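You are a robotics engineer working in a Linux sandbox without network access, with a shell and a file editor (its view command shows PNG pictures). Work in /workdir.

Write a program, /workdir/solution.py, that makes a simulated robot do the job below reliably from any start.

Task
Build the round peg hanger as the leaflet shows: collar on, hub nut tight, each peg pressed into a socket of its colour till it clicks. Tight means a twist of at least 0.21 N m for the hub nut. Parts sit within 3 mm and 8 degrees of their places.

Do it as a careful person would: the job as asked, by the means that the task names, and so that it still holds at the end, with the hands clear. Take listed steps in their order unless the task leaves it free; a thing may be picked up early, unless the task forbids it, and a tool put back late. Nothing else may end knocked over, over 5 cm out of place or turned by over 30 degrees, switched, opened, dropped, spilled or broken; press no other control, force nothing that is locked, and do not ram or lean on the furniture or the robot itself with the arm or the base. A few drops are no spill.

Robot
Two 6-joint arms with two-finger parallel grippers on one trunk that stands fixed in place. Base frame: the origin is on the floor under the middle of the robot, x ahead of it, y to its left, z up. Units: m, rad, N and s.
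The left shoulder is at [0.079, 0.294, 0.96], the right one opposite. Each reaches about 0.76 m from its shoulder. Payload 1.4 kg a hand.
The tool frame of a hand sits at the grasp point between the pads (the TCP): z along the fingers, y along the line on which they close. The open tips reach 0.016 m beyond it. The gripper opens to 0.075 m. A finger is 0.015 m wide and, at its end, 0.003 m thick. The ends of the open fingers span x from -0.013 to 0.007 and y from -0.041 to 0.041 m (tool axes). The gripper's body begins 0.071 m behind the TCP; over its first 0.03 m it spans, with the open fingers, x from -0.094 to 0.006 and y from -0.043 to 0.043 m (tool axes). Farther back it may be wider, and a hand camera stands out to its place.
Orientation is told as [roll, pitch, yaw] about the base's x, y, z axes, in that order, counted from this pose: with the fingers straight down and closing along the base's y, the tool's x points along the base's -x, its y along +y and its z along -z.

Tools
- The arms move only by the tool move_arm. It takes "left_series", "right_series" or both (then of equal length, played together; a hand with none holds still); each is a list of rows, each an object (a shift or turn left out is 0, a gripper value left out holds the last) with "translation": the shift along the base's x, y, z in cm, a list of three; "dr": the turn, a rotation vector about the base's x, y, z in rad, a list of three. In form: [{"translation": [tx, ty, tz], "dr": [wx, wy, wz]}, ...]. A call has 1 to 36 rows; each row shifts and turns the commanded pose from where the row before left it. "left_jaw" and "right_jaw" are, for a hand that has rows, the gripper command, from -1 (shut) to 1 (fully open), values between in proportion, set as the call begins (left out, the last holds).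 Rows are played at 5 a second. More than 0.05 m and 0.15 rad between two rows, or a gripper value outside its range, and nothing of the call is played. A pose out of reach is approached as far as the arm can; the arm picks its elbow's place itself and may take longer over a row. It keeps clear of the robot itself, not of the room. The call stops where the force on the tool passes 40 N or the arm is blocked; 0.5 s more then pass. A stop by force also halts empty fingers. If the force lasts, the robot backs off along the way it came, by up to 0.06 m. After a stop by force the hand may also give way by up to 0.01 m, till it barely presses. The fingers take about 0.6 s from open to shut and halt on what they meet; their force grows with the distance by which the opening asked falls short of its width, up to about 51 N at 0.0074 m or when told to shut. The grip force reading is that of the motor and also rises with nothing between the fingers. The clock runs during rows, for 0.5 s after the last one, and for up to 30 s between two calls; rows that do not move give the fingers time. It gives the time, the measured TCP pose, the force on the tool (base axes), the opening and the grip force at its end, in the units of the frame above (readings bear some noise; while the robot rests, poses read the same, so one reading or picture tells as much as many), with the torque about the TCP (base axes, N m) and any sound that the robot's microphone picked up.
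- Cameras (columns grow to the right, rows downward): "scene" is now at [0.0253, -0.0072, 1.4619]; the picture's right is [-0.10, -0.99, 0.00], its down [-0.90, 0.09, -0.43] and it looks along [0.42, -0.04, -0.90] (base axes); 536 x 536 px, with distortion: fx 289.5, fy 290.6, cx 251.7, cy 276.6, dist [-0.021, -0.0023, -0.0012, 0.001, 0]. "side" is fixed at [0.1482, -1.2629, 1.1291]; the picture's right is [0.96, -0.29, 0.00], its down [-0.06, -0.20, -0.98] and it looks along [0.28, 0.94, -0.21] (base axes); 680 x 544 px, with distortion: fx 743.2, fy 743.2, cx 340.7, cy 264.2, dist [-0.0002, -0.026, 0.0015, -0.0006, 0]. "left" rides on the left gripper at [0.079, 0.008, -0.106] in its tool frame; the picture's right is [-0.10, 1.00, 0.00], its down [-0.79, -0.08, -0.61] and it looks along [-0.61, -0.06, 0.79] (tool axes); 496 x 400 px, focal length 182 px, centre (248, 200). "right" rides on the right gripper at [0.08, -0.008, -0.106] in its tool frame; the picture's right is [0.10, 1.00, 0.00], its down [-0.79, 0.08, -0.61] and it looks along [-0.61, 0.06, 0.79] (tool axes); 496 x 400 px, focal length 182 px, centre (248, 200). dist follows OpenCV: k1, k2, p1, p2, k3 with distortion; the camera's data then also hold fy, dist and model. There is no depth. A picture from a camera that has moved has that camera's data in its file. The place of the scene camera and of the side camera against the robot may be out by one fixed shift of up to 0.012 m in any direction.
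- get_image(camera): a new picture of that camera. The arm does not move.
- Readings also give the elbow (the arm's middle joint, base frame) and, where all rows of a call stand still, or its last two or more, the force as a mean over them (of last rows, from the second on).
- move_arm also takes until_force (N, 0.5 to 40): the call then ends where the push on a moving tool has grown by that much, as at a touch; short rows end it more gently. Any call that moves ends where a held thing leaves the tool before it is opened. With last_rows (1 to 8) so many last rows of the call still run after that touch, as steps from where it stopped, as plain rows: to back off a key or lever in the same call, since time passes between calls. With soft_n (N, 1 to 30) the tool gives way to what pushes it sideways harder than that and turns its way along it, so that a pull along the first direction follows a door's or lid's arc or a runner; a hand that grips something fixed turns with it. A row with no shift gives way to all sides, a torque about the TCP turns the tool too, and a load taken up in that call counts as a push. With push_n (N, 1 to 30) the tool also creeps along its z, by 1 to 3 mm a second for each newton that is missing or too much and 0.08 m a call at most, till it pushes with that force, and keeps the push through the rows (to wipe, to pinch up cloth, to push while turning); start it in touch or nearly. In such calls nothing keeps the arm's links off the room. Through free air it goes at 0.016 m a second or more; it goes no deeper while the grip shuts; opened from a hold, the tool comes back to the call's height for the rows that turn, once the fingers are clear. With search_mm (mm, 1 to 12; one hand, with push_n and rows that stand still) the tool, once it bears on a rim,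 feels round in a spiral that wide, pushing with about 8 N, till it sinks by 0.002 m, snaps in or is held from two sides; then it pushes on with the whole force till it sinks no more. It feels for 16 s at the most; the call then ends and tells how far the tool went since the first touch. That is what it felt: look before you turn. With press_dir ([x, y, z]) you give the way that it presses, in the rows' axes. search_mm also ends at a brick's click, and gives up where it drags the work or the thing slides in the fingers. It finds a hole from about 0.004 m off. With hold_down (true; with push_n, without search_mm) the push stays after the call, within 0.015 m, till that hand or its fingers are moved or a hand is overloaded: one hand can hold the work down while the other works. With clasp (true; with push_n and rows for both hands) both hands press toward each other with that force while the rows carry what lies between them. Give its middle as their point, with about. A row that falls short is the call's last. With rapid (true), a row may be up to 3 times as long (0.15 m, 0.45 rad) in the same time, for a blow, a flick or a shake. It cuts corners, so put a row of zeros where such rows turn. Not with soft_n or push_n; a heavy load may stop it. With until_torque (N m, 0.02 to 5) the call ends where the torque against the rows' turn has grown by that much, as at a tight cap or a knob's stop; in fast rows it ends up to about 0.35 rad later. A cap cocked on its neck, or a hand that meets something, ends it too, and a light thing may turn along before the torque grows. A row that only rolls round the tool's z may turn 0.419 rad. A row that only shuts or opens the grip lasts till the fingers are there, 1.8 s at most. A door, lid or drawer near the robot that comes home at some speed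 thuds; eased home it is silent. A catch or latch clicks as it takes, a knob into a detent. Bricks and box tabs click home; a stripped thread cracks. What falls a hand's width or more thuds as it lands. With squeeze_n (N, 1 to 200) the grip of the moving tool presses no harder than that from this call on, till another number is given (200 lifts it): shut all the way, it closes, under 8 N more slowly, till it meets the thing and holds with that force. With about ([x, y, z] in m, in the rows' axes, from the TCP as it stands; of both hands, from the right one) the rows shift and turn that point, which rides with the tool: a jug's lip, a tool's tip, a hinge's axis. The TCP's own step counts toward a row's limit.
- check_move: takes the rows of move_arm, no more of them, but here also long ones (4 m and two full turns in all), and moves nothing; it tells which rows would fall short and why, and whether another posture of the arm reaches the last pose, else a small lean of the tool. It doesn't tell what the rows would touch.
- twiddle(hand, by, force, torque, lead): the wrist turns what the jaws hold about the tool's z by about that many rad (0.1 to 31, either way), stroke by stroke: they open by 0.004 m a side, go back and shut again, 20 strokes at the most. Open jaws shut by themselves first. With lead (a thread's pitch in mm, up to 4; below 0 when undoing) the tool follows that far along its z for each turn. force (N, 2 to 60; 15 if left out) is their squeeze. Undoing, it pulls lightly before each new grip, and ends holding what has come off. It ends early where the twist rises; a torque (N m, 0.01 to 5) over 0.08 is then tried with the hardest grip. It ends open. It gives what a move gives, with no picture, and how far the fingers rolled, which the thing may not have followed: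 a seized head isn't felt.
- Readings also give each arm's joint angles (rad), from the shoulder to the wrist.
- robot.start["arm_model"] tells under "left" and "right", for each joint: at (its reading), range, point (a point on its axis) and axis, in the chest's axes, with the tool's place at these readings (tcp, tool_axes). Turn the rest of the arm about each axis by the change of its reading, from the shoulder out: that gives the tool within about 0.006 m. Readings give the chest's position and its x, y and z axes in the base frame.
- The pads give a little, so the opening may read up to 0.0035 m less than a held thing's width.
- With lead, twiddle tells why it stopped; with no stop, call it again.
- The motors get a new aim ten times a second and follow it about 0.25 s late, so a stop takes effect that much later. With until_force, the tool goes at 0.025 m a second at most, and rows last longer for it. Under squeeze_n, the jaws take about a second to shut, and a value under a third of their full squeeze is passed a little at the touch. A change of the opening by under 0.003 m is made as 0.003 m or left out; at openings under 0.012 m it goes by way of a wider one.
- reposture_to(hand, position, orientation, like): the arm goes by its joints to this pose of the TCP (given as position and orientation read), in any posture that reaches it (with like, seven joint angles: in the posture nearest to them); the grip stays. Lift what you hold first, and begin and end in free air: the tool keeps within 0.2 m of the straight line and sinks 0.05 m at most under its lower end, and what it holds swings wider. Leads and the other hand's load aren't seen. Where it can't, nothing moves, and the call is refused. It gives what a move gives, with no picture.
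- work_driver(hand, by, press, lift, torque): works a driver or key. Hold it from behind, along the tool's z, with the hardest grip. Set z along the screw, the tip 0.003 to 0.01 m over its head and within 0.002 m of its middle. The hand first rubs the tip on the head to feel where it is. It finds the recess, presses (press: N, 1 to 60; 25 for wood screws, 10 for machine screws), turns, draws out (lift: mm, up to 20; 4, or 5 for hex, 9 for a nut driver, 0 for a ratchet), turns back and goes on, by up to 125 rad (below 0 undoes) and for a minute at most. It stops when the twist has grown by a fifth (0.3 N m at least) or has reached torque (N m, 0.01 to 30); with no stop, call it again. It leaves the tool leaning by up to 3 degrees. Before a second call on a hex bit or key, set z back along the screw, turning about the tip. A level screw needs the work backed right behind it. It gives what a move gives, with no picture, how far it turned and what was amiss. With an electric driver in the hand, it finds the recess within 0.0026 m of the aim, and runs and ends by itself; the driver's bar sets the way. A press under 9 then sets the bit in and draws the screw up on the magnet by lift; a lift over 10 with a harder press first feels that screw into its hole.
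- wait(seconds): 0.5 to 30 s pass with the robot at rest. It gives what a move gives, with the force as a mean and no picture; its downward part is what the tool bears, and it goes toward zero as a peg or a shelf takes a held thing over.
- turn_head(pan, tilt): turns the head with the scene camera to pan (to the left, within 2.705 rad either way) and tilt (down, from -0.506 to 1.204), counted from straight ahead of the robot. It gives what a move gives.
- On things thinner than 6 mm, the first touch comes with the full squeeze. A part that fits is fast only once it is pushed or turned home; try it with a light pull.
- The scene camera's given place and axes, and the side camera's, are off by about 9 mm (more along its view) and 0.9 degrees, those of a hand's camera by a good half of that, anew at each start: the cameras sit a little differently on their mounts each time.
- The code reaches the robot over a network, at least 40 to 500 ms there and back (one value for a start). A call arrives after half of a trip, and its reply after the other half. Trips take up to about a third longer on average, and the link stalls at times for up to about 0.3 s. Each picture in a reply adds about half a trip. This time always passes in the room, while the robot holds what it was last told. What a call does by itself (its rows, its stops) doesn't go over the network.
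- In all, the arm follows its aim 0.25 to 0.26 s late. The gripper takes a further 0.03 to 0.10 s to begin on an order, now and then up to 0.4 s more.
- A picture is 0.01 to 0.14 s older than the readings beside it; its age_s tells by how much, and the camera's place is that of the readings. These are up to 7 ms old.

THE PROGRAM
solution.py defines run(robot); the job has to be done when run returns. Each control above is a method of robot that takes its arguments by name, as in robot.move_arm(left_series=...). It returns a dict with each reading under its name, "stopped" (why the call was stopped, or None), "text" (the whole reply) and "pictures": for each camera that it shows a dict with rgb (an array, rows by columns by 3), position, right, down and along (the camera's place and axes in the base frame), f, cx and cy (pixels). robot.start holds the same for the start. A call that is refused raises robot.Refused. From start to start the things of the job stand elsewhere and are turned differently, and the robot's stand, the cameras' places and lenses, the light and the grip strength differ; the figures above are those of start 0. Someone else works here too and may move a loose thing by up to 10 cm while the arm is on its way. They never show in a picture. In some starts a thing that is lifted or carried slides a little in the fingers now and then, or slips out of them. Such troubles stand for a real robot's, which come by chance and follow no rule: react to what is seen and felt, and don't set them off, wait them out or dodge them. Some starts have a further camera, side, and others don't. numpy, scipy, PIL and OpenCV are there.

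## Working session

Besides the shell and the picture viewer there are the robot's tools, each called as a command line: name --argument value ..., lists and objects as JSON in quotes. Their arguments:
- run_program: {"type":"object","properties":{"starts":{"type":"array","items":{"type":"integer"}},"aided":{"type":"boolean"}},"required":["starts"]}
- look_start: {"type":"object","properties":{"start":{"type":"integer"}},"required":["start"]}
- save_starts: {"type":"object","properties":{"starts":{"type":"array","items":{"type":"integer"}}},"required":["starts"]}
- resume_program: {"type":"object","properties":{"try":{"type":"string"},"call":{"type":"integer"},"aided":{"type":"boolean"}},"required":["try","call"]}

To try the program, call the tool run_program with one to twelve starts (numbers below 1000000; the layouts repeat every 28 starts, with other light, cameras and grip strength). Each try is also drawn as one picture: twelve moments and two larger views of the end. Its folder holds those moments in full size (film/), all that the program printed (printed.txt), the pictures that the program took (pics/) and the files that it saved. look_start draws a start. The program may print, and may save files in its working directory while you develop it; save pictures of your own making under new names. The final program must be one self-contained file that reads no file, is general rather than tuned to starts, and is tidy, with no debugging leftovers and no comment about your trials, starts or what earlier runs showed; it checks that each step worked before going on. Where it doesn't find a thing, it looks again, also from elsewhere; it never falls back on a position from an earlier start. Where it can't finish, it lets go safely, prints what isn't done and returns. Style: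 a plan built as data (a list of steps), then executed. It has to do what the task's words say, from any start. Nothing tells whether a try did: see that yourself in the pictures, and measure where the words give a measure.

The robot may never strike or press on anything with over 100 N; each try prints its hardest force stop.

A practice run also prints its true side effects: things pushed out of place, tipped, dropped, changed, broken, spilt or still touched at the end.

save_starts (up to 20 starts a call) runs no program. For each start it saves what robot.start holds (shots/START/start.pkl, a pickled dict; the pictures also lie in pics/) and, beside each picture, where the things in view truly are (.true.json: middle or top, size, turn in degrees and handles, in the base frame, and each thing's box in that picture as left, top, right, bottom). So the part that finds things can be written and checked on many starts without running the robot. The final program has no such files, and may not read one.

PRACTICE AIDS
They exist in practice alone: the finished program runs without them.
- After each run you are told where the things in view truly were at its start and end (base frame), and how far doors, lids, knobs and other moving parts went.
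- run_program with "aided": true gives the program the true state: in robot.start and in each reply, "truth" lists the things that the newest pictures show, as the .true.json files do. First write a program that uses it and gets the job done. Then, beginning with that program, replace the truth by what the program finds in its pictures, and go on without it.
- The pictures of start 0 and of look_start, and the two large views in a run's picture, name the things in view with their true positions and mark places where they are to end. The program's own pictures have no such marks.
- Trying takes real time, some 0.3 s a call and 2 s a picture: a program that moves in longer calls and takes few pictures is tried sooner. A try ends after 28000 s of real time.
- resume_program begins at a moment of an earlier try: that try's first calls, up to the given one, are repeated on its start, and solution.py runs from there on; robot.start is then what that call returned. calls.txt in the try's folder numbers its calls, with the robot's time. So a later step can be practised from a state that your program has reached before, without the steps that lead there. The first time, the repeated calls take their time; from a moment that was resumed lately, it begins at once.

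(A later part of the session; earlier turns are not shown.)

```bash
cd /workdir && cat src/1_geometry.py src/2_shapes.py
```

```text
"""Builds the round peg hanger: collar on, hub nut tight, each peg clicked into a socket of its colour.

The head camera finds the work. A hand's camera then lays a model of the kit over its picture, which tells
where the fingers, the wheel and the part truly are before every grip and every fit.
"""
import copy
import itertools
from collections import namedtuple
from functools import partial

import cv2
import numpy as np
from numpy.linalg import inv, norm
from scipy.optimize import linear_sum_assignment
from scipy.spatial import cKDTree
from scipy.spatial.transform import Rotation


class Trouble(Exception):
    """Something did not go as it should."""


# ---------------------------------------------------------------- poses

def shift(p):
    T = np.tile(np.eye(4), np.shape(p)[:-1] + (1, 1))
    T[..., :3, 3] = p
    return T


def up(z):
    return shift(np.multiply.outer(z, [0, 0, 1]))


def turn(axis, angle):
    i, j = (axis + 1) % 3, (axis + 2) % 3
    T = np.tile(np.eye(4), np.shape(angle) + (1, 1))
    T[..., i, i] = T[..., j, j] = np.cos(angle)
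    T[..., j, i], T[..., i, j] = np.sin(angle), -np.sin(angle)
    return T


rx, ry, rz = (partial(turn, axis) for axis in range(3))


def twist(x):
    """The pose with the shift x[:3] and the rotation vector x[3:]."""
    x = np.asarray(x, float)
    T = shift(x[..., :3])
    T[..., :3, :3] = Rotation.from_rotvec(x[..., 3:]).as_matrix()
    return T


def untwist(T):
    return np.r_[T[:3, 3], Rotation.from_matrix(T[:3, :3]).as_rotvec()]


def step_between(A, B):
    """Shift and turn from pose A to pose B, in the base's axes."""
    return np.r_[B[:3, 3] - A[:3, 3], untwist(B @ inv(A))[3:]]


def apply(T, points):
    if np.ndim(points) == 1:
        return T[..., :3, :3] @ points + T[..., :3, 3]
    return points @ T[..., :3, :3].swapaxes(-1, -2) + T[..., None, :3, 3]


def lean(T):
    """The angle between a pose's z and the vertical."""
    return np.arccos(np.clip(T[..., 2, 2], -1, 1))


def grid(*axes):
    return np.stack(np.meshgrid(*axes, indexing='ij'), -1).reshape(-1, len(axes)).astype(float)


def spread(half, step):
    return np.arange(-round(half / step), round(half / step) + 1) * step


def circle(count):
    return np.arange(count) * 2 * np.pi / count


# ---------------------------------------------------------------- the arms' kinematics

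SIDE = {'left': 1.0, 'right': -1.0}
DOWN = ry(np.pi)
SHOULDER, UPPER_ARM, FOREARM, FOREARM_BEND, WRIST = 0.02, 0.264, np.hypot(0.245, 0.06), np.arctan2(0.06, 0.245), 0.074
FLANGE = DOWN @ shift([0.044, 0, 0.1663])
# For each joint: the way to it from the one before, and its axis.
LINKS = [(np.eye(4), 2), (shift([SHOULDER, 0, 0]), 1), (up(UPPER_ARM) @ ry(-FOREARM_BEND), 1),
         (up(FOREARM) @ ry(FOREARM_BEND - np.pi), 1), (up(-WRIST), 0), (np.eye(4), 2)]
LOW = np.array([-2.58, -1.536, 0.24, -1.536, -1.536, -2.059])
HIGH = np.array([2.58, 2.059, 3.054, 1.536, 1.536, 2.059])


def arm_base(hand):
    return np.array([0.06, 0.3 * SIDE[hand], 0.96])


def joint_frames(hand, q):
    frames = [shift(arm_base(hand))]
    for (link, axis), angle in zip(LINKS, np.moveaxis(q, -1, 0)):
        frames.append(frames[-1] @ link @ turn(axis, angle))
    return frames[1:]


def forward(hand, q):
    return joint_frames(hand, q)[-1] @ FLANGE


def jacobian(hand, q, point):
    """How a point of the tool shifts, and the tool turns, with each joint: one row a joint."""
    frames = joint_frames(hand, q)
    at = apply(frames[-1] @ FLANGE, point)
    return np.stack([np.concatenate([np.cross(T[..., :3, axis], at - T[..., :3, 3]), T[..., :3, axis]], -1)
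                     for T, (_, axis) in zip(frames, LINKS)], -2)


def wrist_angles(M):
    return np.arctan2(M[..., 0, 2], M[..., 2, 2]), np.arcsin(np.clip(-M[..., 1, 2], -1, 1)), np.arctan2(M[..., 1, 0], M[..., 1, 1])


def inverse(hand, T, spare=0.0):
    """Joint angles for tool poses, as near as the arm gets, and the stretch that is left over."""
    W = T @ inv(FLANGE)
    x, y, z = np.moveaxis(W[..., :3, 3] - arm_base(hand), -1, 0)
    swing = np.arctan2(y, x)
    pitch, roll, spin = wrist_angles(rz(-swing) @ W)
    out, high = np.hypot(x, y) - SHOULDER + WRIST * np.sin(pitch), z + WRIST * np.cos(pitch)
    stretch, most = np.hypot(out, high), UPPER_ARM + FOREARM - spare
    cosine = (np.clip(stretch, 0.02, most) ** 2 - UPPER_ARM ** 2 - FOREARM ** 2) / (2 * UPPER_ARM * FOREARM)
    elbow = np.arccos(np.minimum(cosine, 1))
    lift = np.arctan2(out, high) - np.arctan2(FOREARM * np.sin(elbow), UPPER_ARM + FOREARM * cosine)
    elbow = elbow + FOREARM_BEND
    return np.stack([swing, lift, elbow, pitch + np.pi - lift - elbow, roll, spin], -1), most - stretch


def read_pose(reply, hand):
    roll, pitch, yaw = reply[hand + '_orientation']
    return shift(reply[hand + '_position']) @ rz(yaw) @ ry(pitch) @ rx(roll) @ DOWN


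def read_joints(reply, hand):
    """The joint angles that agree best with both their own readings and that of the tool's pose."""
    q = (np.delete(reply[hand + '_joint angles'], 2) - [0, 0, 0, 0, np.pi / 2, 0]) * [-SIDE[hand], 1, 1, 1, SIDE[hand], SIDE[hand]]
    weight = np.repeat([4, 1], 3)
    J = jacobian(hand, q, np.zeros(3)) * weight
    return q + np.linalg.solve(J @ J.T + np.eye(6), J @ (step_between(forward(hand, q), read_pose(reply, hand)) * weight))


# ---------------------------------------------------------------- the kit and the hand, as convex solids

def disc(radius, z0, z1, x=0.0, y=0.0, sides=16):
    rim = np.tile(circle(sides), 2)
    return np.column_stack([x + radius * np.cos(rim), y + radius * np.sin(rim), np.repeat([z0, z1], sides)])


def box(x0, x1, y0, y1, z0, z1):
    return grid([x0, x1], [y0, y1], [z0, z1])


# Both the bench's frame and the wheel's lie on the mat, in the middle of their thing.
MAT_X, MAT_Y, TABLE_Z, RACK_Z = 0.149, 0.379, -0.008, 0.012
HUB_Z, SOCKET_Z, STUD_Z, THREAD_PITCH = 0.012, 0.0155, 0.0435, 0.00125
RING_HEIGHT, STEM, THREAD_START = 0.016, 0.010, 0.035
SNUG_Z = HUB_Z + RING_HEIGHT
RACK_ROWS = (-0.075, 0.005, 0.085)
RACK_HOLES = shift(grid(RACK_ROWS, [-0.332, -0.277, -0.222, 0.222, 0.277, 0.332], [RACK_Z]))
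COLOURS = ('white', 'red', 'yellow', 'blue')
SOCKETS = ([(COLOURS[1 + i % 3], shift(apply(rz(a), [0.128, 0, SOCKET_Z]))) for i, a in enumerate(circle(12))]
           + [('white', shift(apply(rz(a + np.pi / 6), [0.068, 0, SOCKET_Z]))) for a in circle(6)])
# Every place on the wheel, with the kind of part that belongs there.
SEATS = [('collar', up(HUB_Z)), ('nut', up(THREAD_START))] + SOCKETS

BENCH = ([('wood', box(-MAT_X - 0.025, MAT_X + 0.03, -MAT_Y - 0.05, MAT_Y + 0.03, TABLE_Z, TABLE_Z)),
          ('mat', box(-MAT_X, MAT_X, -MAT_Y, MAT_Y, 0, 0))]
         + [('wood', box(x - 0.0118, x + 0.0118, s * 0.2003, s * 0.3537, 0, RACK_Z)) for s in (1, -1) for x in RACK_ROWS])
RIM_PIECE = np.vstack([apply(rz(a), grid([0.1246, 0.132], [0], [0, 0.0102])) for a in circle(36)[:2]])
WHEEL = ([('teal', apply(rz(a), RIM_PIECE)) for a in circle(36)]
         + [('teal', apply(rz(a + np.pi / 6), box(0, 0.128, -0.0031, 0.0031, 0, 0.010))) for a in circle(6)]
         + [('teal', disc(0.0177, 0, HUB_Z, sides=24))]
         + [('teal', disc(0.0089, 0, 0.0145, *T[:2, 3])) for _, T in SOCKETS]
         + [(colour, disc(0.0092, 0.0148, SOCKET_Z, *T[:2, 3])) for colour, T in SOCKETS]
         + [('hole', disc(0.0032, SOCKET_Z, SOCKET_Z, *T[:2, 3], sides=10)) for _, T in SOCKETS])
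STUD = [[('teal', disc(0.004, HUB_Z, 0.026, sides=12))], [('steel', disc(0.004, SNUG_Z, STUD_Z, sides=12))]]

# For keeping clear, things are filled with balls of this radius.
BALL = 0.007
BENCH_BALLS = np.vstack([grid([x - 0.005, x + 0.005], s * np.arange(0.206, 0.35, 0.006), [RACK_Z - BALL])
                         for s in (1, -1) for x in RACK_ROWS])
WHEEL_BALLS = np.vstack([apply(rz(circle(120)), [0.128, 0, 0.004]), grid([0], [0], np.arange(0.005, STUD_Z - 0.004, 0.004))]
                        + [apply(rz(a + np.pi / 6), grid(np.arange(0.006, 0.128, 0.006), [0], [0.003])) for a in circle(6)]
                        + [disc(0.003, SOCKET_Z - BALL, 0, *T[:2, 3], sides=4) for _, T in SOCKETS])


class Peg:
    """A peg about the seat of its flange. Its stem points down z and its legs spread along y."""
    opening, widths = 0.036, (0.008, 0.026)
    pads = np.array([[-0.003, 0, 0], [0.003, 0, 0.012]])
    tip = np.array([0, 0, -STEM])
    spins = rz(circle(2))
    easy_tilt = np.radians(18)
    core, surround = 0.004, 0.05
    faces = [0, np.pi / 2]
    # Turns in which it may be found, and in which it may be laid down.
    found_in = np.array([rz(a) @ ry(np.pi / 2) @ rz(face) for face in faces for a in circle(36)])
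    laid_in = found_in[:36:3]

    def __init__(self, colour):
        size = 1.25 if colour == 'white' else 1.0
        legs = [[(s * 0.0066, 0.033), (s * 0.0098, 0.0045), (s * 0.008, 0.0045), (0, 0.036)] for s in (1, -1)]
        head = [(s * y, z) for s in (1, -1) for y, z in ((0.0036, 0.060), (0.0066, 0.0445), (0.0066, 0.033))]
        slabs = [size * np.array([[x, y, z] for x in (-0.0058, 0.0058) for y, z in side]) for side in legs + [head]]
        pieces = [disc(0.0028, -STEM, 0, sides=10), disc(0.0062, 0, 0.002, sides=12), disc(0.002, 0, 0.035 * size, sides=6)]
        self.material, self.body = colour, [(colour, points) for points in pieces + slabs]
        self.top, self.grip_z, self.middle = 0.060 * size, 0.048 * size, np.array([0, 0, 0.027 * size])
        self.balls = np.vstack([grid([0], [0], np.linspace(-0.004, self.top - 0.005, 14)),
                                grid([0], [-0.004 * size, 0.004 * size], np.linspace(0.006, 0.02, 3))])

    def solids(self, eye, sunk):
        return self.body[1:] if sunk else self.body

    def entry(self, place):
        """How far above its place the part begins to go in."""
        return STEM


class Ring:
    """The collar or the nut, about the middle of its underside."""
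    opening, widths = 0.042, (0.022, 0.033)
    pads = np.array([[0, 0, 0.007]])
    tip = np.zeros(3)
    easy_tilt = np.radians(15)
    core, surround = 0.009, 0.022
    top, grip_z, middle = RING_HEIGHT, 0.011, np.array([0, 0, RING_HEIGHT / 2])
    faces = [0]
    laid_in = np.array([np.eye(4)] + [rz(a) @ ry(np.pi / 2) for a in circle(12)])

    def __init__(self, material, radius, boss):
        self.material, self.boss = material, boss
        self.spins = rz(circle(24))
        tilts = (0.45, 0.85, np.pi / 2) + (2.6,) * (boss > 0)
        self.found_in = np.array([np.eye(4)] + [rz(a) @ ry(tilt) for a in circle(12) for tilt in tilts] + [DOWN] * (boss > 0))
        if not boss:
            self.spins = np.vstack([self.spins, self.spins @ up(RING_HEIGHT) @ DOWN])
        self.drums = [(0.009, 0, boss)] * (boss > 0) + [(radius, boss, RING_HEIGHT)]
        self.balls = disc(radius - BALL, BALL, RING_HEIGHT - BALL, sides=8)

    def solids(self, eye, sunk):
        solids = []
        for radius, z0, z1 in self.drums[::1 if eye[2] > self.boss else -1]:
            solids.append((self.material, disc(radius, z0, z1, sides=24)))
            solids += [('face', disc(radius, z, z, sides=24)) for z, shows in ((z0, eye[2] < z0), (z1, eye[2] > z1)) if shows]
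        ends = [z for z, shows in ((0, eye[2] < 0), (RING_HEIGHT, eye[2] > RING_HEIGHT)) if shows and not sunk]
        return solids + [('hole', disc(0.0043, z, z, sides=12)) for z in ends]

    def entry(self, place):
        return STUD_Z - place[2, 3]


SHAPES = {'collar': Ring('black', 0.015, 0), 'nut': Ring('orange', 0.014, 0.005), **{colour: Peg(colour) for colour in COLOURS}}

# Sections of a finger: z, front x, back x, thickness.
FINGER = np.array([[15.5, 5.5, 3.5, 0.2], [12, 7, -3.7, 1.4], [2, 7, -12.8, 3.4], [-12, 7, -22.2, 5.6],
                   [-26, 7, -30.1, 11.1], [-40, 7, -41, 17.1], [-54, 7, -55, 22.8]]) / 1000
HAND_BODY = [('unknown', box(-0.094, 0.009, -0.08, 0.08, -0.1, -0.050))]
CAMERA = np.array([0.079, 0, -0.106])
FULL_OPENING = 0.075


def finger_sections(width):
    """Triangles across each finger, from the tip back."""
    return np.array([[[[x, s * (width / 2 + y), z] for x, y in ((front, thick), (front, -0.001), (back, -0.001))]
                      for z, front, back, thick in FINGER] for s in (1, -1)])


def finger_solids(width):
    return [('hand', np.vstack(cuts[i:i + 2])) for cuts in finger_sections(width) for i in range(len(cuts) - 1)]


def hand_points(width):
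    """Points on the outside of the fingers, the gripper's body and the camera."""
    cuts = finger_sections(width)
    cuts = np.concatenate([cuts, (cuts[:, 1:] + cuts[:, :-1]) / 2], 1)
    fingers = np.concatenate([cuts, (cuts[:, :, :1] + cuts[:, :, 2:]) / 2], 2).reshape(-1, 3)
    body = np.vstack([grid([-0.094, -0.05, -0.008], spread(0.045, 0.015), [-0.056]), disc(0.043, -0.1, -0.16, -0.054, sides=8)])
    boom = grid([0.025, 0.04, 0.055], [0], [-0.1])
    camera = CAMERA + grid([-0.016, 0.016], [-0.02, 0.02], [-0.02, 0.013])
    return np.vstack([fingers, body, boom, camera])
```

```bash
cd /workdir && cat src/3_vision.py
```

```text
# ---------------------------------------------------------------- pictures

# The look of each material against the mat: red-green, yellow-blue and brightness.
MATERIALS = {'unknown': (0, 0, 0), 'mat': (0, 0, 0), 'wood': (.11, .18, .04), 'teal': (-.27, -.05, 0), 'red': (.38, .20, -.03),
             'yellow': (.06, .28, .08), 'blue': (-.11, -.27, -.03), 'white': (0, .01, .12), 'hole': (0, 0, -.14),
             'steel': (0, 0, .06), 'face': (0, 0, .06), 'orange': (.28, .28, .04), 'black': (0, 0, -.22), 'hand': (0, 0, -.16)}
CODE = {name: i for i, name in enumerate(MATERIALS)}
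LOOK = np.array(list(MATERIALS.values()))
VARIABLE = [CODE[name] for name in ('white', 'steel', 'face', 'hand')]
NEAR = 0.012


def ramp(x, x0, x1):
    return np.clip((x - x0) / (x1 - x0), 0, 1)


class View:
    """An undistorted picture with its pinhole data and the look of each pixel."""

    def __init__(self, picture):
        rgb = np.ascontiguousarray(picture['rgb'])
        self.f = float(picture['f'])
        self.centre = np.array([picture['cx'], picture['cy']]) - 0.5
        if 'dist' in picture:
            old, new = (np.array([[self.f, 0, self.centre[0]], [0, fy, self.centre[1]], [0, 0, 1]]) for fy in (picture['fy'], self.f))
            rgb = cv2.undistort(rgb, old, np.array(picture['dist'], float), None, new)
        self.rgb = cv2.GaussianBlur(rgb.astype(np.float32), (0, 0), 0.6)
        self.h, self.w = rgb.shape[:2]
        axes = Rotation.from_matrix(np.array([picture['right'], picture['down'], picture['along']]).T)
        self.told = twist(np.r_[picture['position'], axes.as_rotvec()])
        self.balance(np.zeros((self.h, self.w), bool))

    def balance(self, mat):
        """Takes the colour of the pixels that show the mat as neutral."""
        pixels = self.rgb[mat]
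        pixels = pixels[pixels.max(1) < 245]
        grey = np.full(3, 120.0)
        if len(pixels) > 200:
            total = pixels.sum(1, keepdims=True) + 1
            grey = np.median(pixels / total, axis=0) * np.median(total)
        r, g, b = np.moveaxis((self.rgb + 4) / (grey + 4).astype(np.float32), -1, 0)
        total = r + g + b
        self.look = np.dstack([(r - g) / (total + 0.15), (r + g - 2 * b) / (2 * total + 0.3), 0.2 * np.log(total / 3)])

    def window(self, P, radius):
        """The part of the picture around a point in the camera's frame."""
        half = min(int(radius * self.f / max(P[2], NEAR)), self.h // 2)
        u, v = np.clip(np.round(self.pixels(P)) - half, 0, [self.w - 2 * half, self.h - 2 * half]).astype(int)
        window = copy.copy(self)
        window.rgb, window.look = (image[v:v + 2 * half, u:u + 2 * half] for image in (self.rgb, self.look))
        window.centre, window.h, window.w = self.centre - [u, v], 2 * half, 2 * half
        return window

    def pixels(self, P):
        return P[..., :2] / P[..., 2:] * self.f + self.centre

    def rays(self, uv):
        return np.concatenate([(uv - self.centre) / self.f, np.ones(uv.shape[:-1] + (1,))], -1)

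    def on_plane(self, uv, T):
        """The points (camera frame) where the pixels' rays meet the xy plane of T."""
        rays = self.rays(uv)
        return rays * (T[:3, 3] @ T[:3, 2] / (rays @ T[:3, 2]))[..., None]


def sample(image, uv):
    uv = uv.astype(np.float32)
    return cv2.remap(image, uv[..., 0], uv[..., 1], cv2.INTER_LINEAR)


def likeness(look, material):
    """How much pixels look like a material, from 0 to 1."""
    red, yellow, bright = np.moveaxis(look, -1, 0)
    strength = np.hypot(red, yellow)
    if material == 'black':
        return ramp(bright, -0.10, -0.17) * ramp(strength, 0.16, 0.10)
    if material == 'white':
        return ramp(bright, 0.03, 0.07) * ramp(strength, 0.10, 0.06)
    weak, strong, width = {'wood': (0.04, 0.2, 0.25), 'teal': (0.04, 0.12, 0.5), 'blue': (0.06, 0.14, 0.4), 'red': (0.08, 0.2, 0.22),
                           'yellow': (0.1, 0.2, 0.2), 'orange': (0.2, 0.3, 0.22)}[material]
    off = np.angle((red + 1j * yellow) / complex(*MATERIALS[material][:2]))
    return (ramp(strength, weak, strong) * np.exp(-0.5 * (off / width) ** 2)).astype(np.float32)


def outline(view, P):
    """Corners (camera frame) and pixels of a convex solid's silhouette."""
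    ahead = P[:, 2] > NEAR
    if not ahead.all():
        if not ahead.any():
            return None
        a, b = P[ahead][:, None], P[~ahead][None]
        P = np.vstack([P[ahead], (a + (b - a) * (NEAR - a[..., 2:]) / (b[..., 2:] - a[..., 2:])).reshape(-1, 3)])
    uv = view.pixels(P)
    if (uv.max(0) < -40).any() or (uv.min(0) > [view.w + 40, view.h + 40]).any():
        return None
    hull = cv2.convexHull(uv.astype(np.float32), returnPoints=False)[:, 0]
    return (P[hull], uv[hull]) if len(hull) > 2 else None


class Painting:
    """The model as a camera should see it. Things are (solids, pose in the camera frame, poses that move it), back to front."""

    def __init__(self, view, things):
        self.view, self.things = view, things
        self.solid = np.zeros((2 * view.h, 2 * view.w), np.int32)
        material, owner, self.corners = [0], [-1], [None]
        for k, (solids, T, _) in enumerate(things):
            for name, points in solids:
                shape = outline(view, apply(T, points))
                if shape is not None:
                    cv2.fillConvexPoly(self.solid, np.round((shape[1] * 2 + 0.5) * 8).astype(np.int32), len(owner), shift=3)
                    material.append(CODE[name]), owner.append(k), self.corners.append(shape[0])
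        self.material, self.owner = np.array(material), np.array(owner)

    def materials(self):
        return self.material[self.solid[::2, ::2]]

    def moved_by(self, block):
        """The pixels of the things that a pose moves."""
        return np.array([block in thing[2] for thing in self.things] + [False])[self.owner][self.solid[::2, ::2]]

    def edges(self, spacing):
        """Visible points on the outlines: place, normal in the picture, inner and outer material, and thing."""
        view, material = self.view, self.material
        chosen = [i for i, k in enumerate(self.owner) if i and self.things[k][2]]
        if not chosen:
            return np.zeros((0, 3)), np.zeros((0, 2)), *np.zeros((3, 0), int)
        A = np.vstack([self.corners[i] for i in chosen])
        B = np.vstack([np.roll(self.corners[i], -1, 0) for i in chosen])
        index = np.concatenate([np.full(len(self.corners[i]), i) for i in chosen])
        a, along = view.pixels(A), view.pixels(B) - view.pixels(A)
        length = norm(along, axis=1) + 1e-9
        ends = np.cumsum(length)
        at = np.arange(spacing / 2, ends[-1], spacing)
        e = np.searchsorted(ends, at)
        t = (1 - (ends[e] - at) / length[e])[:, None]
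        uv = a[e] + along[e] * t
        P = view.rays(uv) / ((1 - t) / A[e, 2:] + t / B[e, 2:])
        n = along[e][:, ::-1] * [1, -1] / length[e, None]
        keep = ((uv > 4) & (uv < [view.w - 5, view.h - 5])).all(1)
        P, uv, n, index = P[keep], uv[keep], n[keep], index[e][keep]
        within, inner, outer, beyond = (self.solid[tuple(np.round((uv + d * n) * 2 + 0.5).astype(int).T[::-1])]
                                        for d in (-1.8, -0.8, 1.0, 2.2))
        own, other = material[index], material[outer]
        keep = ((inner == index) & (outer < index) & (other != own) & (material[beyond] == other) & (material[within] == own)
                & (own > 0) & ((other > 0) | (own != CODE['wood'])))
        return P[keep], n[keep], own[keep], other[keep], self.owner[index][keep]


def edge_strength(step, inner, outer):
    """How well steps in look (one row an edge) agree with the materials on the two sides."""
    expected = LOOK[inner] - LOOK[outer]
    size = norm(expected, axis=1, keepdims=True) + 1e-6
    score = np.einsum('ntc,nc->nt', step, expected / size) / np.maximum(size, 0.1)
    anything = (inner != CODE['hole']) & (np.isin(outer, [0, CODE['face']]) | np.isin(inner, VARIABLE))
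    score[anything] = norm(step[anything], axis=2) / 0.12
    return score


def find_edges(view, uv, n, inner, outer, reach):
    """The offset of the picture's edge along each normal, and how clear that edge is (0 to 1)."""
    t = spread(reach + 3, 0.5)
    look = sample(view.look, uv[:, None] + n[:, None] * t[:, None])
    score, t = edge_strength(look[:, :-6] - look[:, 6:], inner, outer), t[3:-3]
    near = np.tanh(1.5 * score) * np.exp(-0.5 * (t / (1.3 * reach)) ** 2) + 0.05 * np.minimum(score, 3)
    best, rows = np.argmax(np.where(np.abs(t) <= reach, near, -9), 1), np.arange(len(uv))
    fine = spread(2.5, 0.5)
    rgb = sample(view.rgb, uv[:, None] + n[:, None] * (t[best, None] + fine)[..., None])
    slope = np.einsum('ntc,nc->nt', rgb[:, :-2] - rgb[:, 2:], rgb[:, 1] - rgb[:, -2])
    peak = 1 + np.argmax(slope[:, 1:-1], 1)
    before, top, after = (slope[rows, peak + k] for k in (-1, 0, 1))
    between = np.clip(0.5 * (after - before) / np.maximum(2 * top - before - after, 1e-6), -1, 1)
    return t[best] + fine[peak + 1] + 0.5 * between, ramp(score[rows, best], 0.15, 0.6)


def edge_jacobian(view, P, n, T):
    """How the edges' offsets change when the thing at T (camera frame) moves by a twist in its own frame."""
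    g = np.column_stack([n, -(n * P[:, :2]).sum(1) / P[:, 2]]) * view.f / P[:, 2:] @ T[:3, :3]
    return np.hstack([g, np.cross(apply(inv(T), P), g)])


def fit_poses(view, scene, poses, sigmas, reaches, priors=None):
    """Fits several poses to the picture at once. Gives them, and how many of each one's edges were found and sought.

    scene(poses) gives the things to paint, and for each pose the frame that it sets.
    """
    priors = poses if priors is None else priors
    stiff = np.diag(np.concatenate(sigmas) ** -2.0)
    found = sought = np.zeros(len(poses))
    for reach in reaches:
        things, frames = scene(poses)
        P, n, inner, outer, owner = Painting(view, things).edges(2.5)
        if len(P) < 8:
            break
        offset, clear = find_edges(view, view.pixels(P), n, inner, outer, reach)
        moved = np.array([[b in thing[2] for b in range(len(poses))] for thing in things])[owner]
        J = np.hstack([edge_jacobian(view, P, n, T) * moved[:, b, None] for b, T in enumerate(frames)])
        off = np.concatenate([untwist(inv(prior) @ T) for prior, T in zip(priors, poses)])
        x = np.zeros(len(off))
        for scale in np.geomspace(reach, max(0.2 * reach, 0.5), 8):
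            weight = clear / (1 + ((offset - J @ x) / scale) ** 2) ** 2
            x = np.linalg.solve(J.T @ (J * weight[:, None]) + stiff, J.T @ (weight * offset) - stiff @ off)
        poses = [T @ twist(step) for T, step in zip(poses, x.reshape(-1, 6))]
        block = np.array([max(thing[2], default=0) for thing in things])[owner]
        found = np.bincount(block, (clear > 0.3) & (np.abs(offset - J @ x) < 0.9), len(poses))
        sought = np.bincount(block, minlength=len(poses))
    return poses, found, sought


def match_colours(view, things, block, floor, frame, stages):
    """The move, within a frame, that best lays the colours of what a pose moves over those of the picture.

    Each stage is a list of twists to try after the best one so far.
    """
    painting = Painting(view, things)
    materials, chosen = painting.materials(), painting.moved_by(block)
    colours = ('teal', 'red', 'yellow', 'blue', 'wood')
    model = np.dstack([likeness(LOOK, name)[materials] for name in colours])
    around = (cv2.dilate(chosen.astype(np.uint8), np.ones((9, 9))) > 0) & (materials > 0) & (materials != CODE['hand'])
    move = np.eye(4)
    if around.sum() < 50:
        return move
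    model = cv2.GaussianBlur((model - model[around].mean(0)).astype(np.float32) * around[..., None], (0, 0), 1.5)
    seen = cv2.GaussianBlur(np.dstack([likeness(view.look, name) * (materials != CODE['hand']) for name in colours]), (0, 0), 1.5)
    seen[[0, -1]] = seen[:, [0, -1]] = 0
    v, u = np.nonzero(around)
    pick = np.random.default_rng(0).permutation(len(u))[:1500]
    points = apply(inv(frame), view.on_plane(np.column_stack([u, v])[pick], floor))
    weight = model[v[pick], u[pick]]
    for stage in stages:
        tries, scores = move @ twist(stage), []
        for some in np.array_split(tries, 1 + len(tries) // 300):
            x = np.clip(np.round(view.pixels(apply(frame @ some, points))), 0, [view.w - 1, view.h - 1]).astype(int)
            scores.append(np.einsum('gpc,pc->g', seen[x[..., 1], x[..., 0]], weight))
        move = tries[np.argmax(np.concatenate(scores))]
    return move


def match_outline(view, things, block, frame, twists):
    """The move, within a frame, that lays the outline of what a pose moves on the clearest edges, and how clear they are."""
    P, n, inner, outer, owner = Painting(view, things).edges(2.0)
    own = np.array([block in thing[2] for thing in things])[owner]
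    if own.sum() < 8:
        return np.eye(4), 0
    moves = twist(twists)
    uv = view.pixels(apply(frame @ moves, apply(inv(frame), P[own])))
    step = sample(view.look, uv - 1.2 * n[own]) - sample(view.look, uv + 1.2 * n[own])
    clear = np.tanh(edge_strength(step.swapaxes(0, 1), inner[own], outer[own])).mean(0)
    return moves[np.argmax(clear)], clear.max()


def planar(shift_range, shift_step, turns):
    return grid(spread(shift_range, shift_step), spread(shift_range, shift_step), [0], [0], [0], turns)
```

```bash
cd /workdir && cat src/4_work.py
```

```text
# ---------------------------------------------------------------- what is where

FREE, FLAT = [0.03] * 3 + [0.1] * 3, np.array([1, 1, 1e-3, 1e-3, 1e-3, 1])
WIDE_REACHES, CLOSE_REACHES = (8, 6, 4, 2.5, 2, 2), (4, 3, 2, 2)
SEARCH = grid(spread(0.19, 0.004), spread(0.52, 0.004), [0.005]).reshape(len(spread(0.19, 0.004)), -1, 3)


def floor_at(P):
    """The height of the mat or the table under points of the bench."""
    return np.where((np.abs(P[..., 0]) < MAT_X + 0.002) & (np.abs(P[..., 1]) < MAT_Y + 0.002), 0, TABLE_Z)


def at_rest(shape, turned, spot):
    """The pose of a part that is let down with its middle over a spot of the bench."""
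    T = shift([*spot[:2], 0]) @ turned @ shift(-shape.middle)
    P = apply(T, np.vstack([points for _, points in shape.solids(np.zeros(3), False)]))
    return up((floor_at(P) - P[:, 2]).max()) @ T


class Part:
    """A part, what it is on (the bench, the wheel, an arm, or None while that isn't known) and its pose there.

    It is sunk while it is in a hole or on the stud, has a seat once that is its own, and is done once it is home there.
    """

    def __init__(self, kind, on=None, pose=None):
        self.kind, self.shape, self.done = kind, SHAPES[kind], False
        self.put(on, pose, sunk=on is not None)

    def put(self, on, pose=None, sunk=False, seat=None):
        self.on, self.pose, self.sunk, self.seat = on, pose, sunk, seat

    def play(self):
        """How far its pose may be out."""
        if isinstance(self.shape, Ring):
            return [1e-6, 1e-6, 0.002, 1e-6, 1e-6, 1e-6] if self.sunk else [0.003] * 3 + [0.05, 0.05, 1e-6]
        return [0.001, 0.001, 0.002, 0.03, 0.03, 0.1] if self.sunk else [0.002] * 3 + [0.04] * 3


class Sight:
    """A picture and the poses fitted to it: the bench in the camera's frame, the wheel on the bench, and some parts."""

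    def __init__(self, work, view, bench, parts=(), arm=None):
        self.work, self.view, self.parts, self.arm = work, view, list(parts), arm
        self.poses = [bench, work.wheel] + [part.pose for part in parts]
        self.found = self.sought = np.zeros(len(self.poses))

    def scene(self, poses):
        wheel = poses[0] @ poses[1]
        holders = {'bench': (poses[0], [0]), 'wheel': (wheel, [0, 1])}
        if self.arm:
            holders[self.arm] = (self.arm.mount, [])
        frames = [poses[0], wheel] + [holders[part.on][0] @ pose for part, pose in zip(self.parts, poses[2:])]
        standing, held = [((solids, wheel, [0, 1]), solids[0][1][-1, 2]) for solids in STUD], []
        for part in self.work.parts:
            if part.on in holders:
                T, blocks = holders[part.on]
                if part in self.parts:
                    block = 2 + self.parts.index(part)
                    T, blocks = frames[block], blocks + [block]
                else:
                    T, blocks = T @ part.pose, [] if part.kind == 'white' or part.on == 'wheel' else blocks
                thing = (part.shape.solids(inv(T)[:3, 3], part.sunk), T, blocks)
                (held if part.on is self.arm else standing).append((thing, part.pose[2, 3] + part.shape.top))
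        eye, to_bench = inv(poses[0])[:3, 3], inv(poses[0])
        standing.sort(key=lambda entry: 0.05 * entry[1] - norm((to_bench @ entry[0][1])[:2, 3] - eye[:2]))
        things = [(BENCH, poses[0], [0]), (WHEEL, wheel, [0, 1])] + [thing for thing, _ in standing + held]
        if self.arm:
            things += [(finger_solids(self.arm.width), self.arm.mount, []), (HAND_BODY, self.arm.mount, [])]
        return things, frames

    def tool(self):
        """Where the picture puts the tool, in the base frame."""
        return self.work.bench @ inv(self.poses[0]) @ self.arm.mount

    def paint(self):
        return Painting(self.view, self.scene(self.poses)[0])

    def balance(self):
        self.view.balance(self.paint().materials() == CODE['mat'])

    def fit(self, reaches, wheel=0.002):
        sigmas = [FREE, FLAT * [wheel, wheel, wheel, 1e-3, 1e-3, 10 * wheel]] + [part.play() for part in self.parts]
        self.poses, self.found, self.sought = fit_poses(self.view, self.scene, self.poses, sigmas, reaches)

    def support(self, *blocks):
        """The share of their edges that the picture bears out."""
        return self.found[list(blocks)].sum() / (self.sought[list(blocks)].sum() + 3)

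    def sound(self):
        """Whether the picture bears out the bench and the wheel, as far as it shows them."""
        return self.support(0, 1) > 0.55 and all(self.support(b) > 0.4 or self.sought[b] < 80 for b in (0, 1))

    def match(self, block, frame, stages):
        return match_colours(self.view, self.scene(self.poses)[0], block, self.poses[0] @ up(0.005), frame, stages)

    def seek_camera(self):
        """Turns the camera till the model's colours lie on the picture's."""
        step = 3 / self.view.f
        stages = [grid([0], [0], [0], spread(0.15, step), spread(0.15, step), spread(0.1, 0.05)),
                  grid([0], [0], [0], spread(step, step / 2), spread(step, step / 2), spread(0.024, 0.012))]
        self.poses[0] = self.match(0, np.eye(4), stages) @ self.poses[0]

    def seek_wheel(self, distance):
        """Shifts and turns the wheel till its colours lie on the picture's."""
        stages = [planar(distance, 0.006, [0]), planar(0.004, 0.002, spread(np.pi / 2, 0.03))]
        self.poses[1] = self.poses[1] @ self.match(1, self.poses[0] @ self.poses[1], stages)

    def seek_slide(self):
        """Slides and turns the held part between the fingers till its outline lies on the picture's."""
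        for twists in (grid(spread(0.012, 0.002), [0], spread(0.012, 0.002), [0], spread(0.5, 0.04), [0]),
                       grid(spread(0.003, 0.001), [0], spread(0.003, 0.001), [0], spread(0.1, 0.02), [0])):
            self.poses[2] = match_outline(self.view, self.scene(self.poses)[0], 2, self.arm.mount, twists)[0] @ self.poses[2]

    def make_out(self, shape, guesses, reach):
        """The pose on the bench, near one of the guesses, at which a loose part fits the picture best, and how well (0 to 1)."""
        bench = self.poses[0]
        view = self.view.window(apply(bench @ guesses[0], shape.middle), shape.surround + reach + 0.01)
        fingers = [(finger_solids(self.arm.width), self.arm.mount, [])]

        def scene(poses):
            T = bench @ poses[0]
            return [(shape.solids(inv(T)[:3, 3], False), T, [0])] + fingers, [T @ shift(shape.middle)]

        def slid(T, twists):
            move, clear = match_outline(view, scene([T])[0], 0, bench, twists)
            return move @ T, clear

        def fitted(T):
            middle = shift(shape.middle)
            (T,), found, sought = fit_poses(view, lambda poses: scene([poses[0] @ inv(middle)]), [T @ middle],
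                                            [[0.003] * 3 + [0.25, 0.25, 0.1 if isinstance(shape, Peg) else 1e-6]], (3, 2, 2))
            return T @ inv(middle), slid(T @ inv(middle), np.zeros((1, 6)))[1] * found[0] / (sought[0] + 3)
        tries = sorted((slid(T, planar(reach, 0.0012, [0])) for T in guesses), key=lambda tried: -tried[1])
        return max((fitted(T) for T, _ in tries[:8]), key=lambda tried: tried[1])

    def stand_out(self, material):
        """For each pixel, how far it leans toward a material more than the bare top does, and whether the model has it bare."""
        red, yellow, bright = np.moveaxis(self.view.look, -1, 0)
        tint = np.hypot(red, yellow)
        toward = {'black': -bright, 'white': bright, 'orange': np.maximum(red, 0), 'red': np.maximum(red, 0),
                  'yellow': np.maximum(yellow, 0), 'blue': np.maximum(-yellow, 0)}[material].copy()
        painting = self.paint()
        materials = painting.materials()
        mat, table = materials == CODE['mat'], painting.solid[::2, ::2] == 1
        for top, sampled in ((mat, mat), (~mat, table)):
            toward[top] -= np.median(toward[sampled]) if sampled.any() else 0
        if material in ('black', 'white'):
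            toward = np.minimum(toward, toward * ramp(tint, 0.09, 0.05))
        bare = mat | table | (painting.solid[::2, ::2] == 0)
        return toward.astype(np.float32), cv2.erode(bare.astype(np.float32), np.ones((3, 3)))

    def contrast(self, kind):
        """For each place of the search grid, how much it looks more like a part of this kind than all around it."""
        shape = SHAPES[kind]
        toward, bare = self.stand_out(shape.material)
        P = apply(self.poses[0], SEARCH.reshape(-1, 3))
        across = np.cross(P, [0, 1, 0])
        axes = np.stack([across, np.cross(P, across)], 1)
        axes /= norm(axes, axis=2, keepdims=True)

        def around(radius, count):
            points = P[:, None] + radius * apply(rz(circle(count)), [1, 0, 0])[:, :2] @ axes
            uv = np.where(points[..., 2:] > NEAR, self.view.pixels(points), -9)
            return sample(toward, uv), sample(bare, uv) > 0.5
        (inner, bare_inner), (outer, bare_outer) = around(shape.core, 8), around(shape.surround, 12)
        inside = (inner * bare_inner).sum(1) / np.maximum(bare_inner.sum(1), 1)
        outside = np.sort(np.where(bare_outer, outer, -9), 1)[:, -3:].mean(1)
        score = np.where((bare_inner.sum(1) > 2) & (bare_outer.sum(1) > 4), inside - outside, 0) * np.sqrt(bare_inner.mean(1))
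        return cv2.GaussianBlur(score.reshape(SEARCH.shape[:2]), (0, 0), 0.7)


def likely_spots(sights, kind):
    """Places on the bench where a part of this kind may lie, the likeliest first."""
    score = sum((sight.contrast(kind) for sight in sights), np.zeros(SEARCH.shape[:2]))
    peaks = (score == cv2.dilate(score, np.ones((15, 15)))) & (score > 0.015)
    likely_spots.scores = np.sort(score[peaks])[::-1]  # DEV
    return SEARCH[peaks][np.argsort(-score[peaks])]


class Work:
    """The bench (mat and racks) in the base frame, the wheel on it, and the parts."""

    def __init__(self):
        self.bench, self.wheel = shift([0.45, 0, 0.75]), np.eye(4)
        self.parts = [Part('collar'), Part('nut')]

    def frame(self, on):
        return self.bench if on == 'bench' else self.bench @ self.wheel if on == 'wheel' else on.tool()

    def where(self, part):
        return self.frame(part.on) @ part.pose

    def find_bench(self, view):
        """Finds the wheel and the mat in a picture of the head's camera."""
        sight = Sight(self, view, inv(view.told) @ self.bench)
        sight.poses[0] = sight.poses[0] @ sight.match(1, sight.poses[0], [planar(0.3, 0.008, [0]), planar(0.008, 0.002, [0])])
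        sight.poses[0] = sight.poses[0] @ sight.match(0, sight.poses[0], [planar(0, 1, spread(0.8, 0.02))])
        sight.balance()
        sight.seek_wheel(0.012)
        sight.fit((5, 4, 3, 2, 2, 2), wheel=0.01)
        sight.balance()
        return sight

    def read_racks(self, sight):
        """Lists the pegs in the racks by their colours."""
        eye = inv(sight.poses[0])[:3, 3]
        order = np.argsort(-norm(RACK_HOLES[:, :2, 3] - eye[:2], axis=1))
        painting = Painting(sight.view, [(SHAPES['red'].body[3:], sight.poses[0] @ RACK_HOLES[i], [i]) for i in order])
        for i, hole in enumerate(RACK_HOLES):
            look = sight.view.look[painting.moved_by(i)]
            shares = [0.15] + [likeness(look, colour).sum() / (len(look) + 5) for colour in COLOURS[1:]]
            self.parts.append(Part(COLOURS[np.argmax(shares)], 'bench', hole))
```

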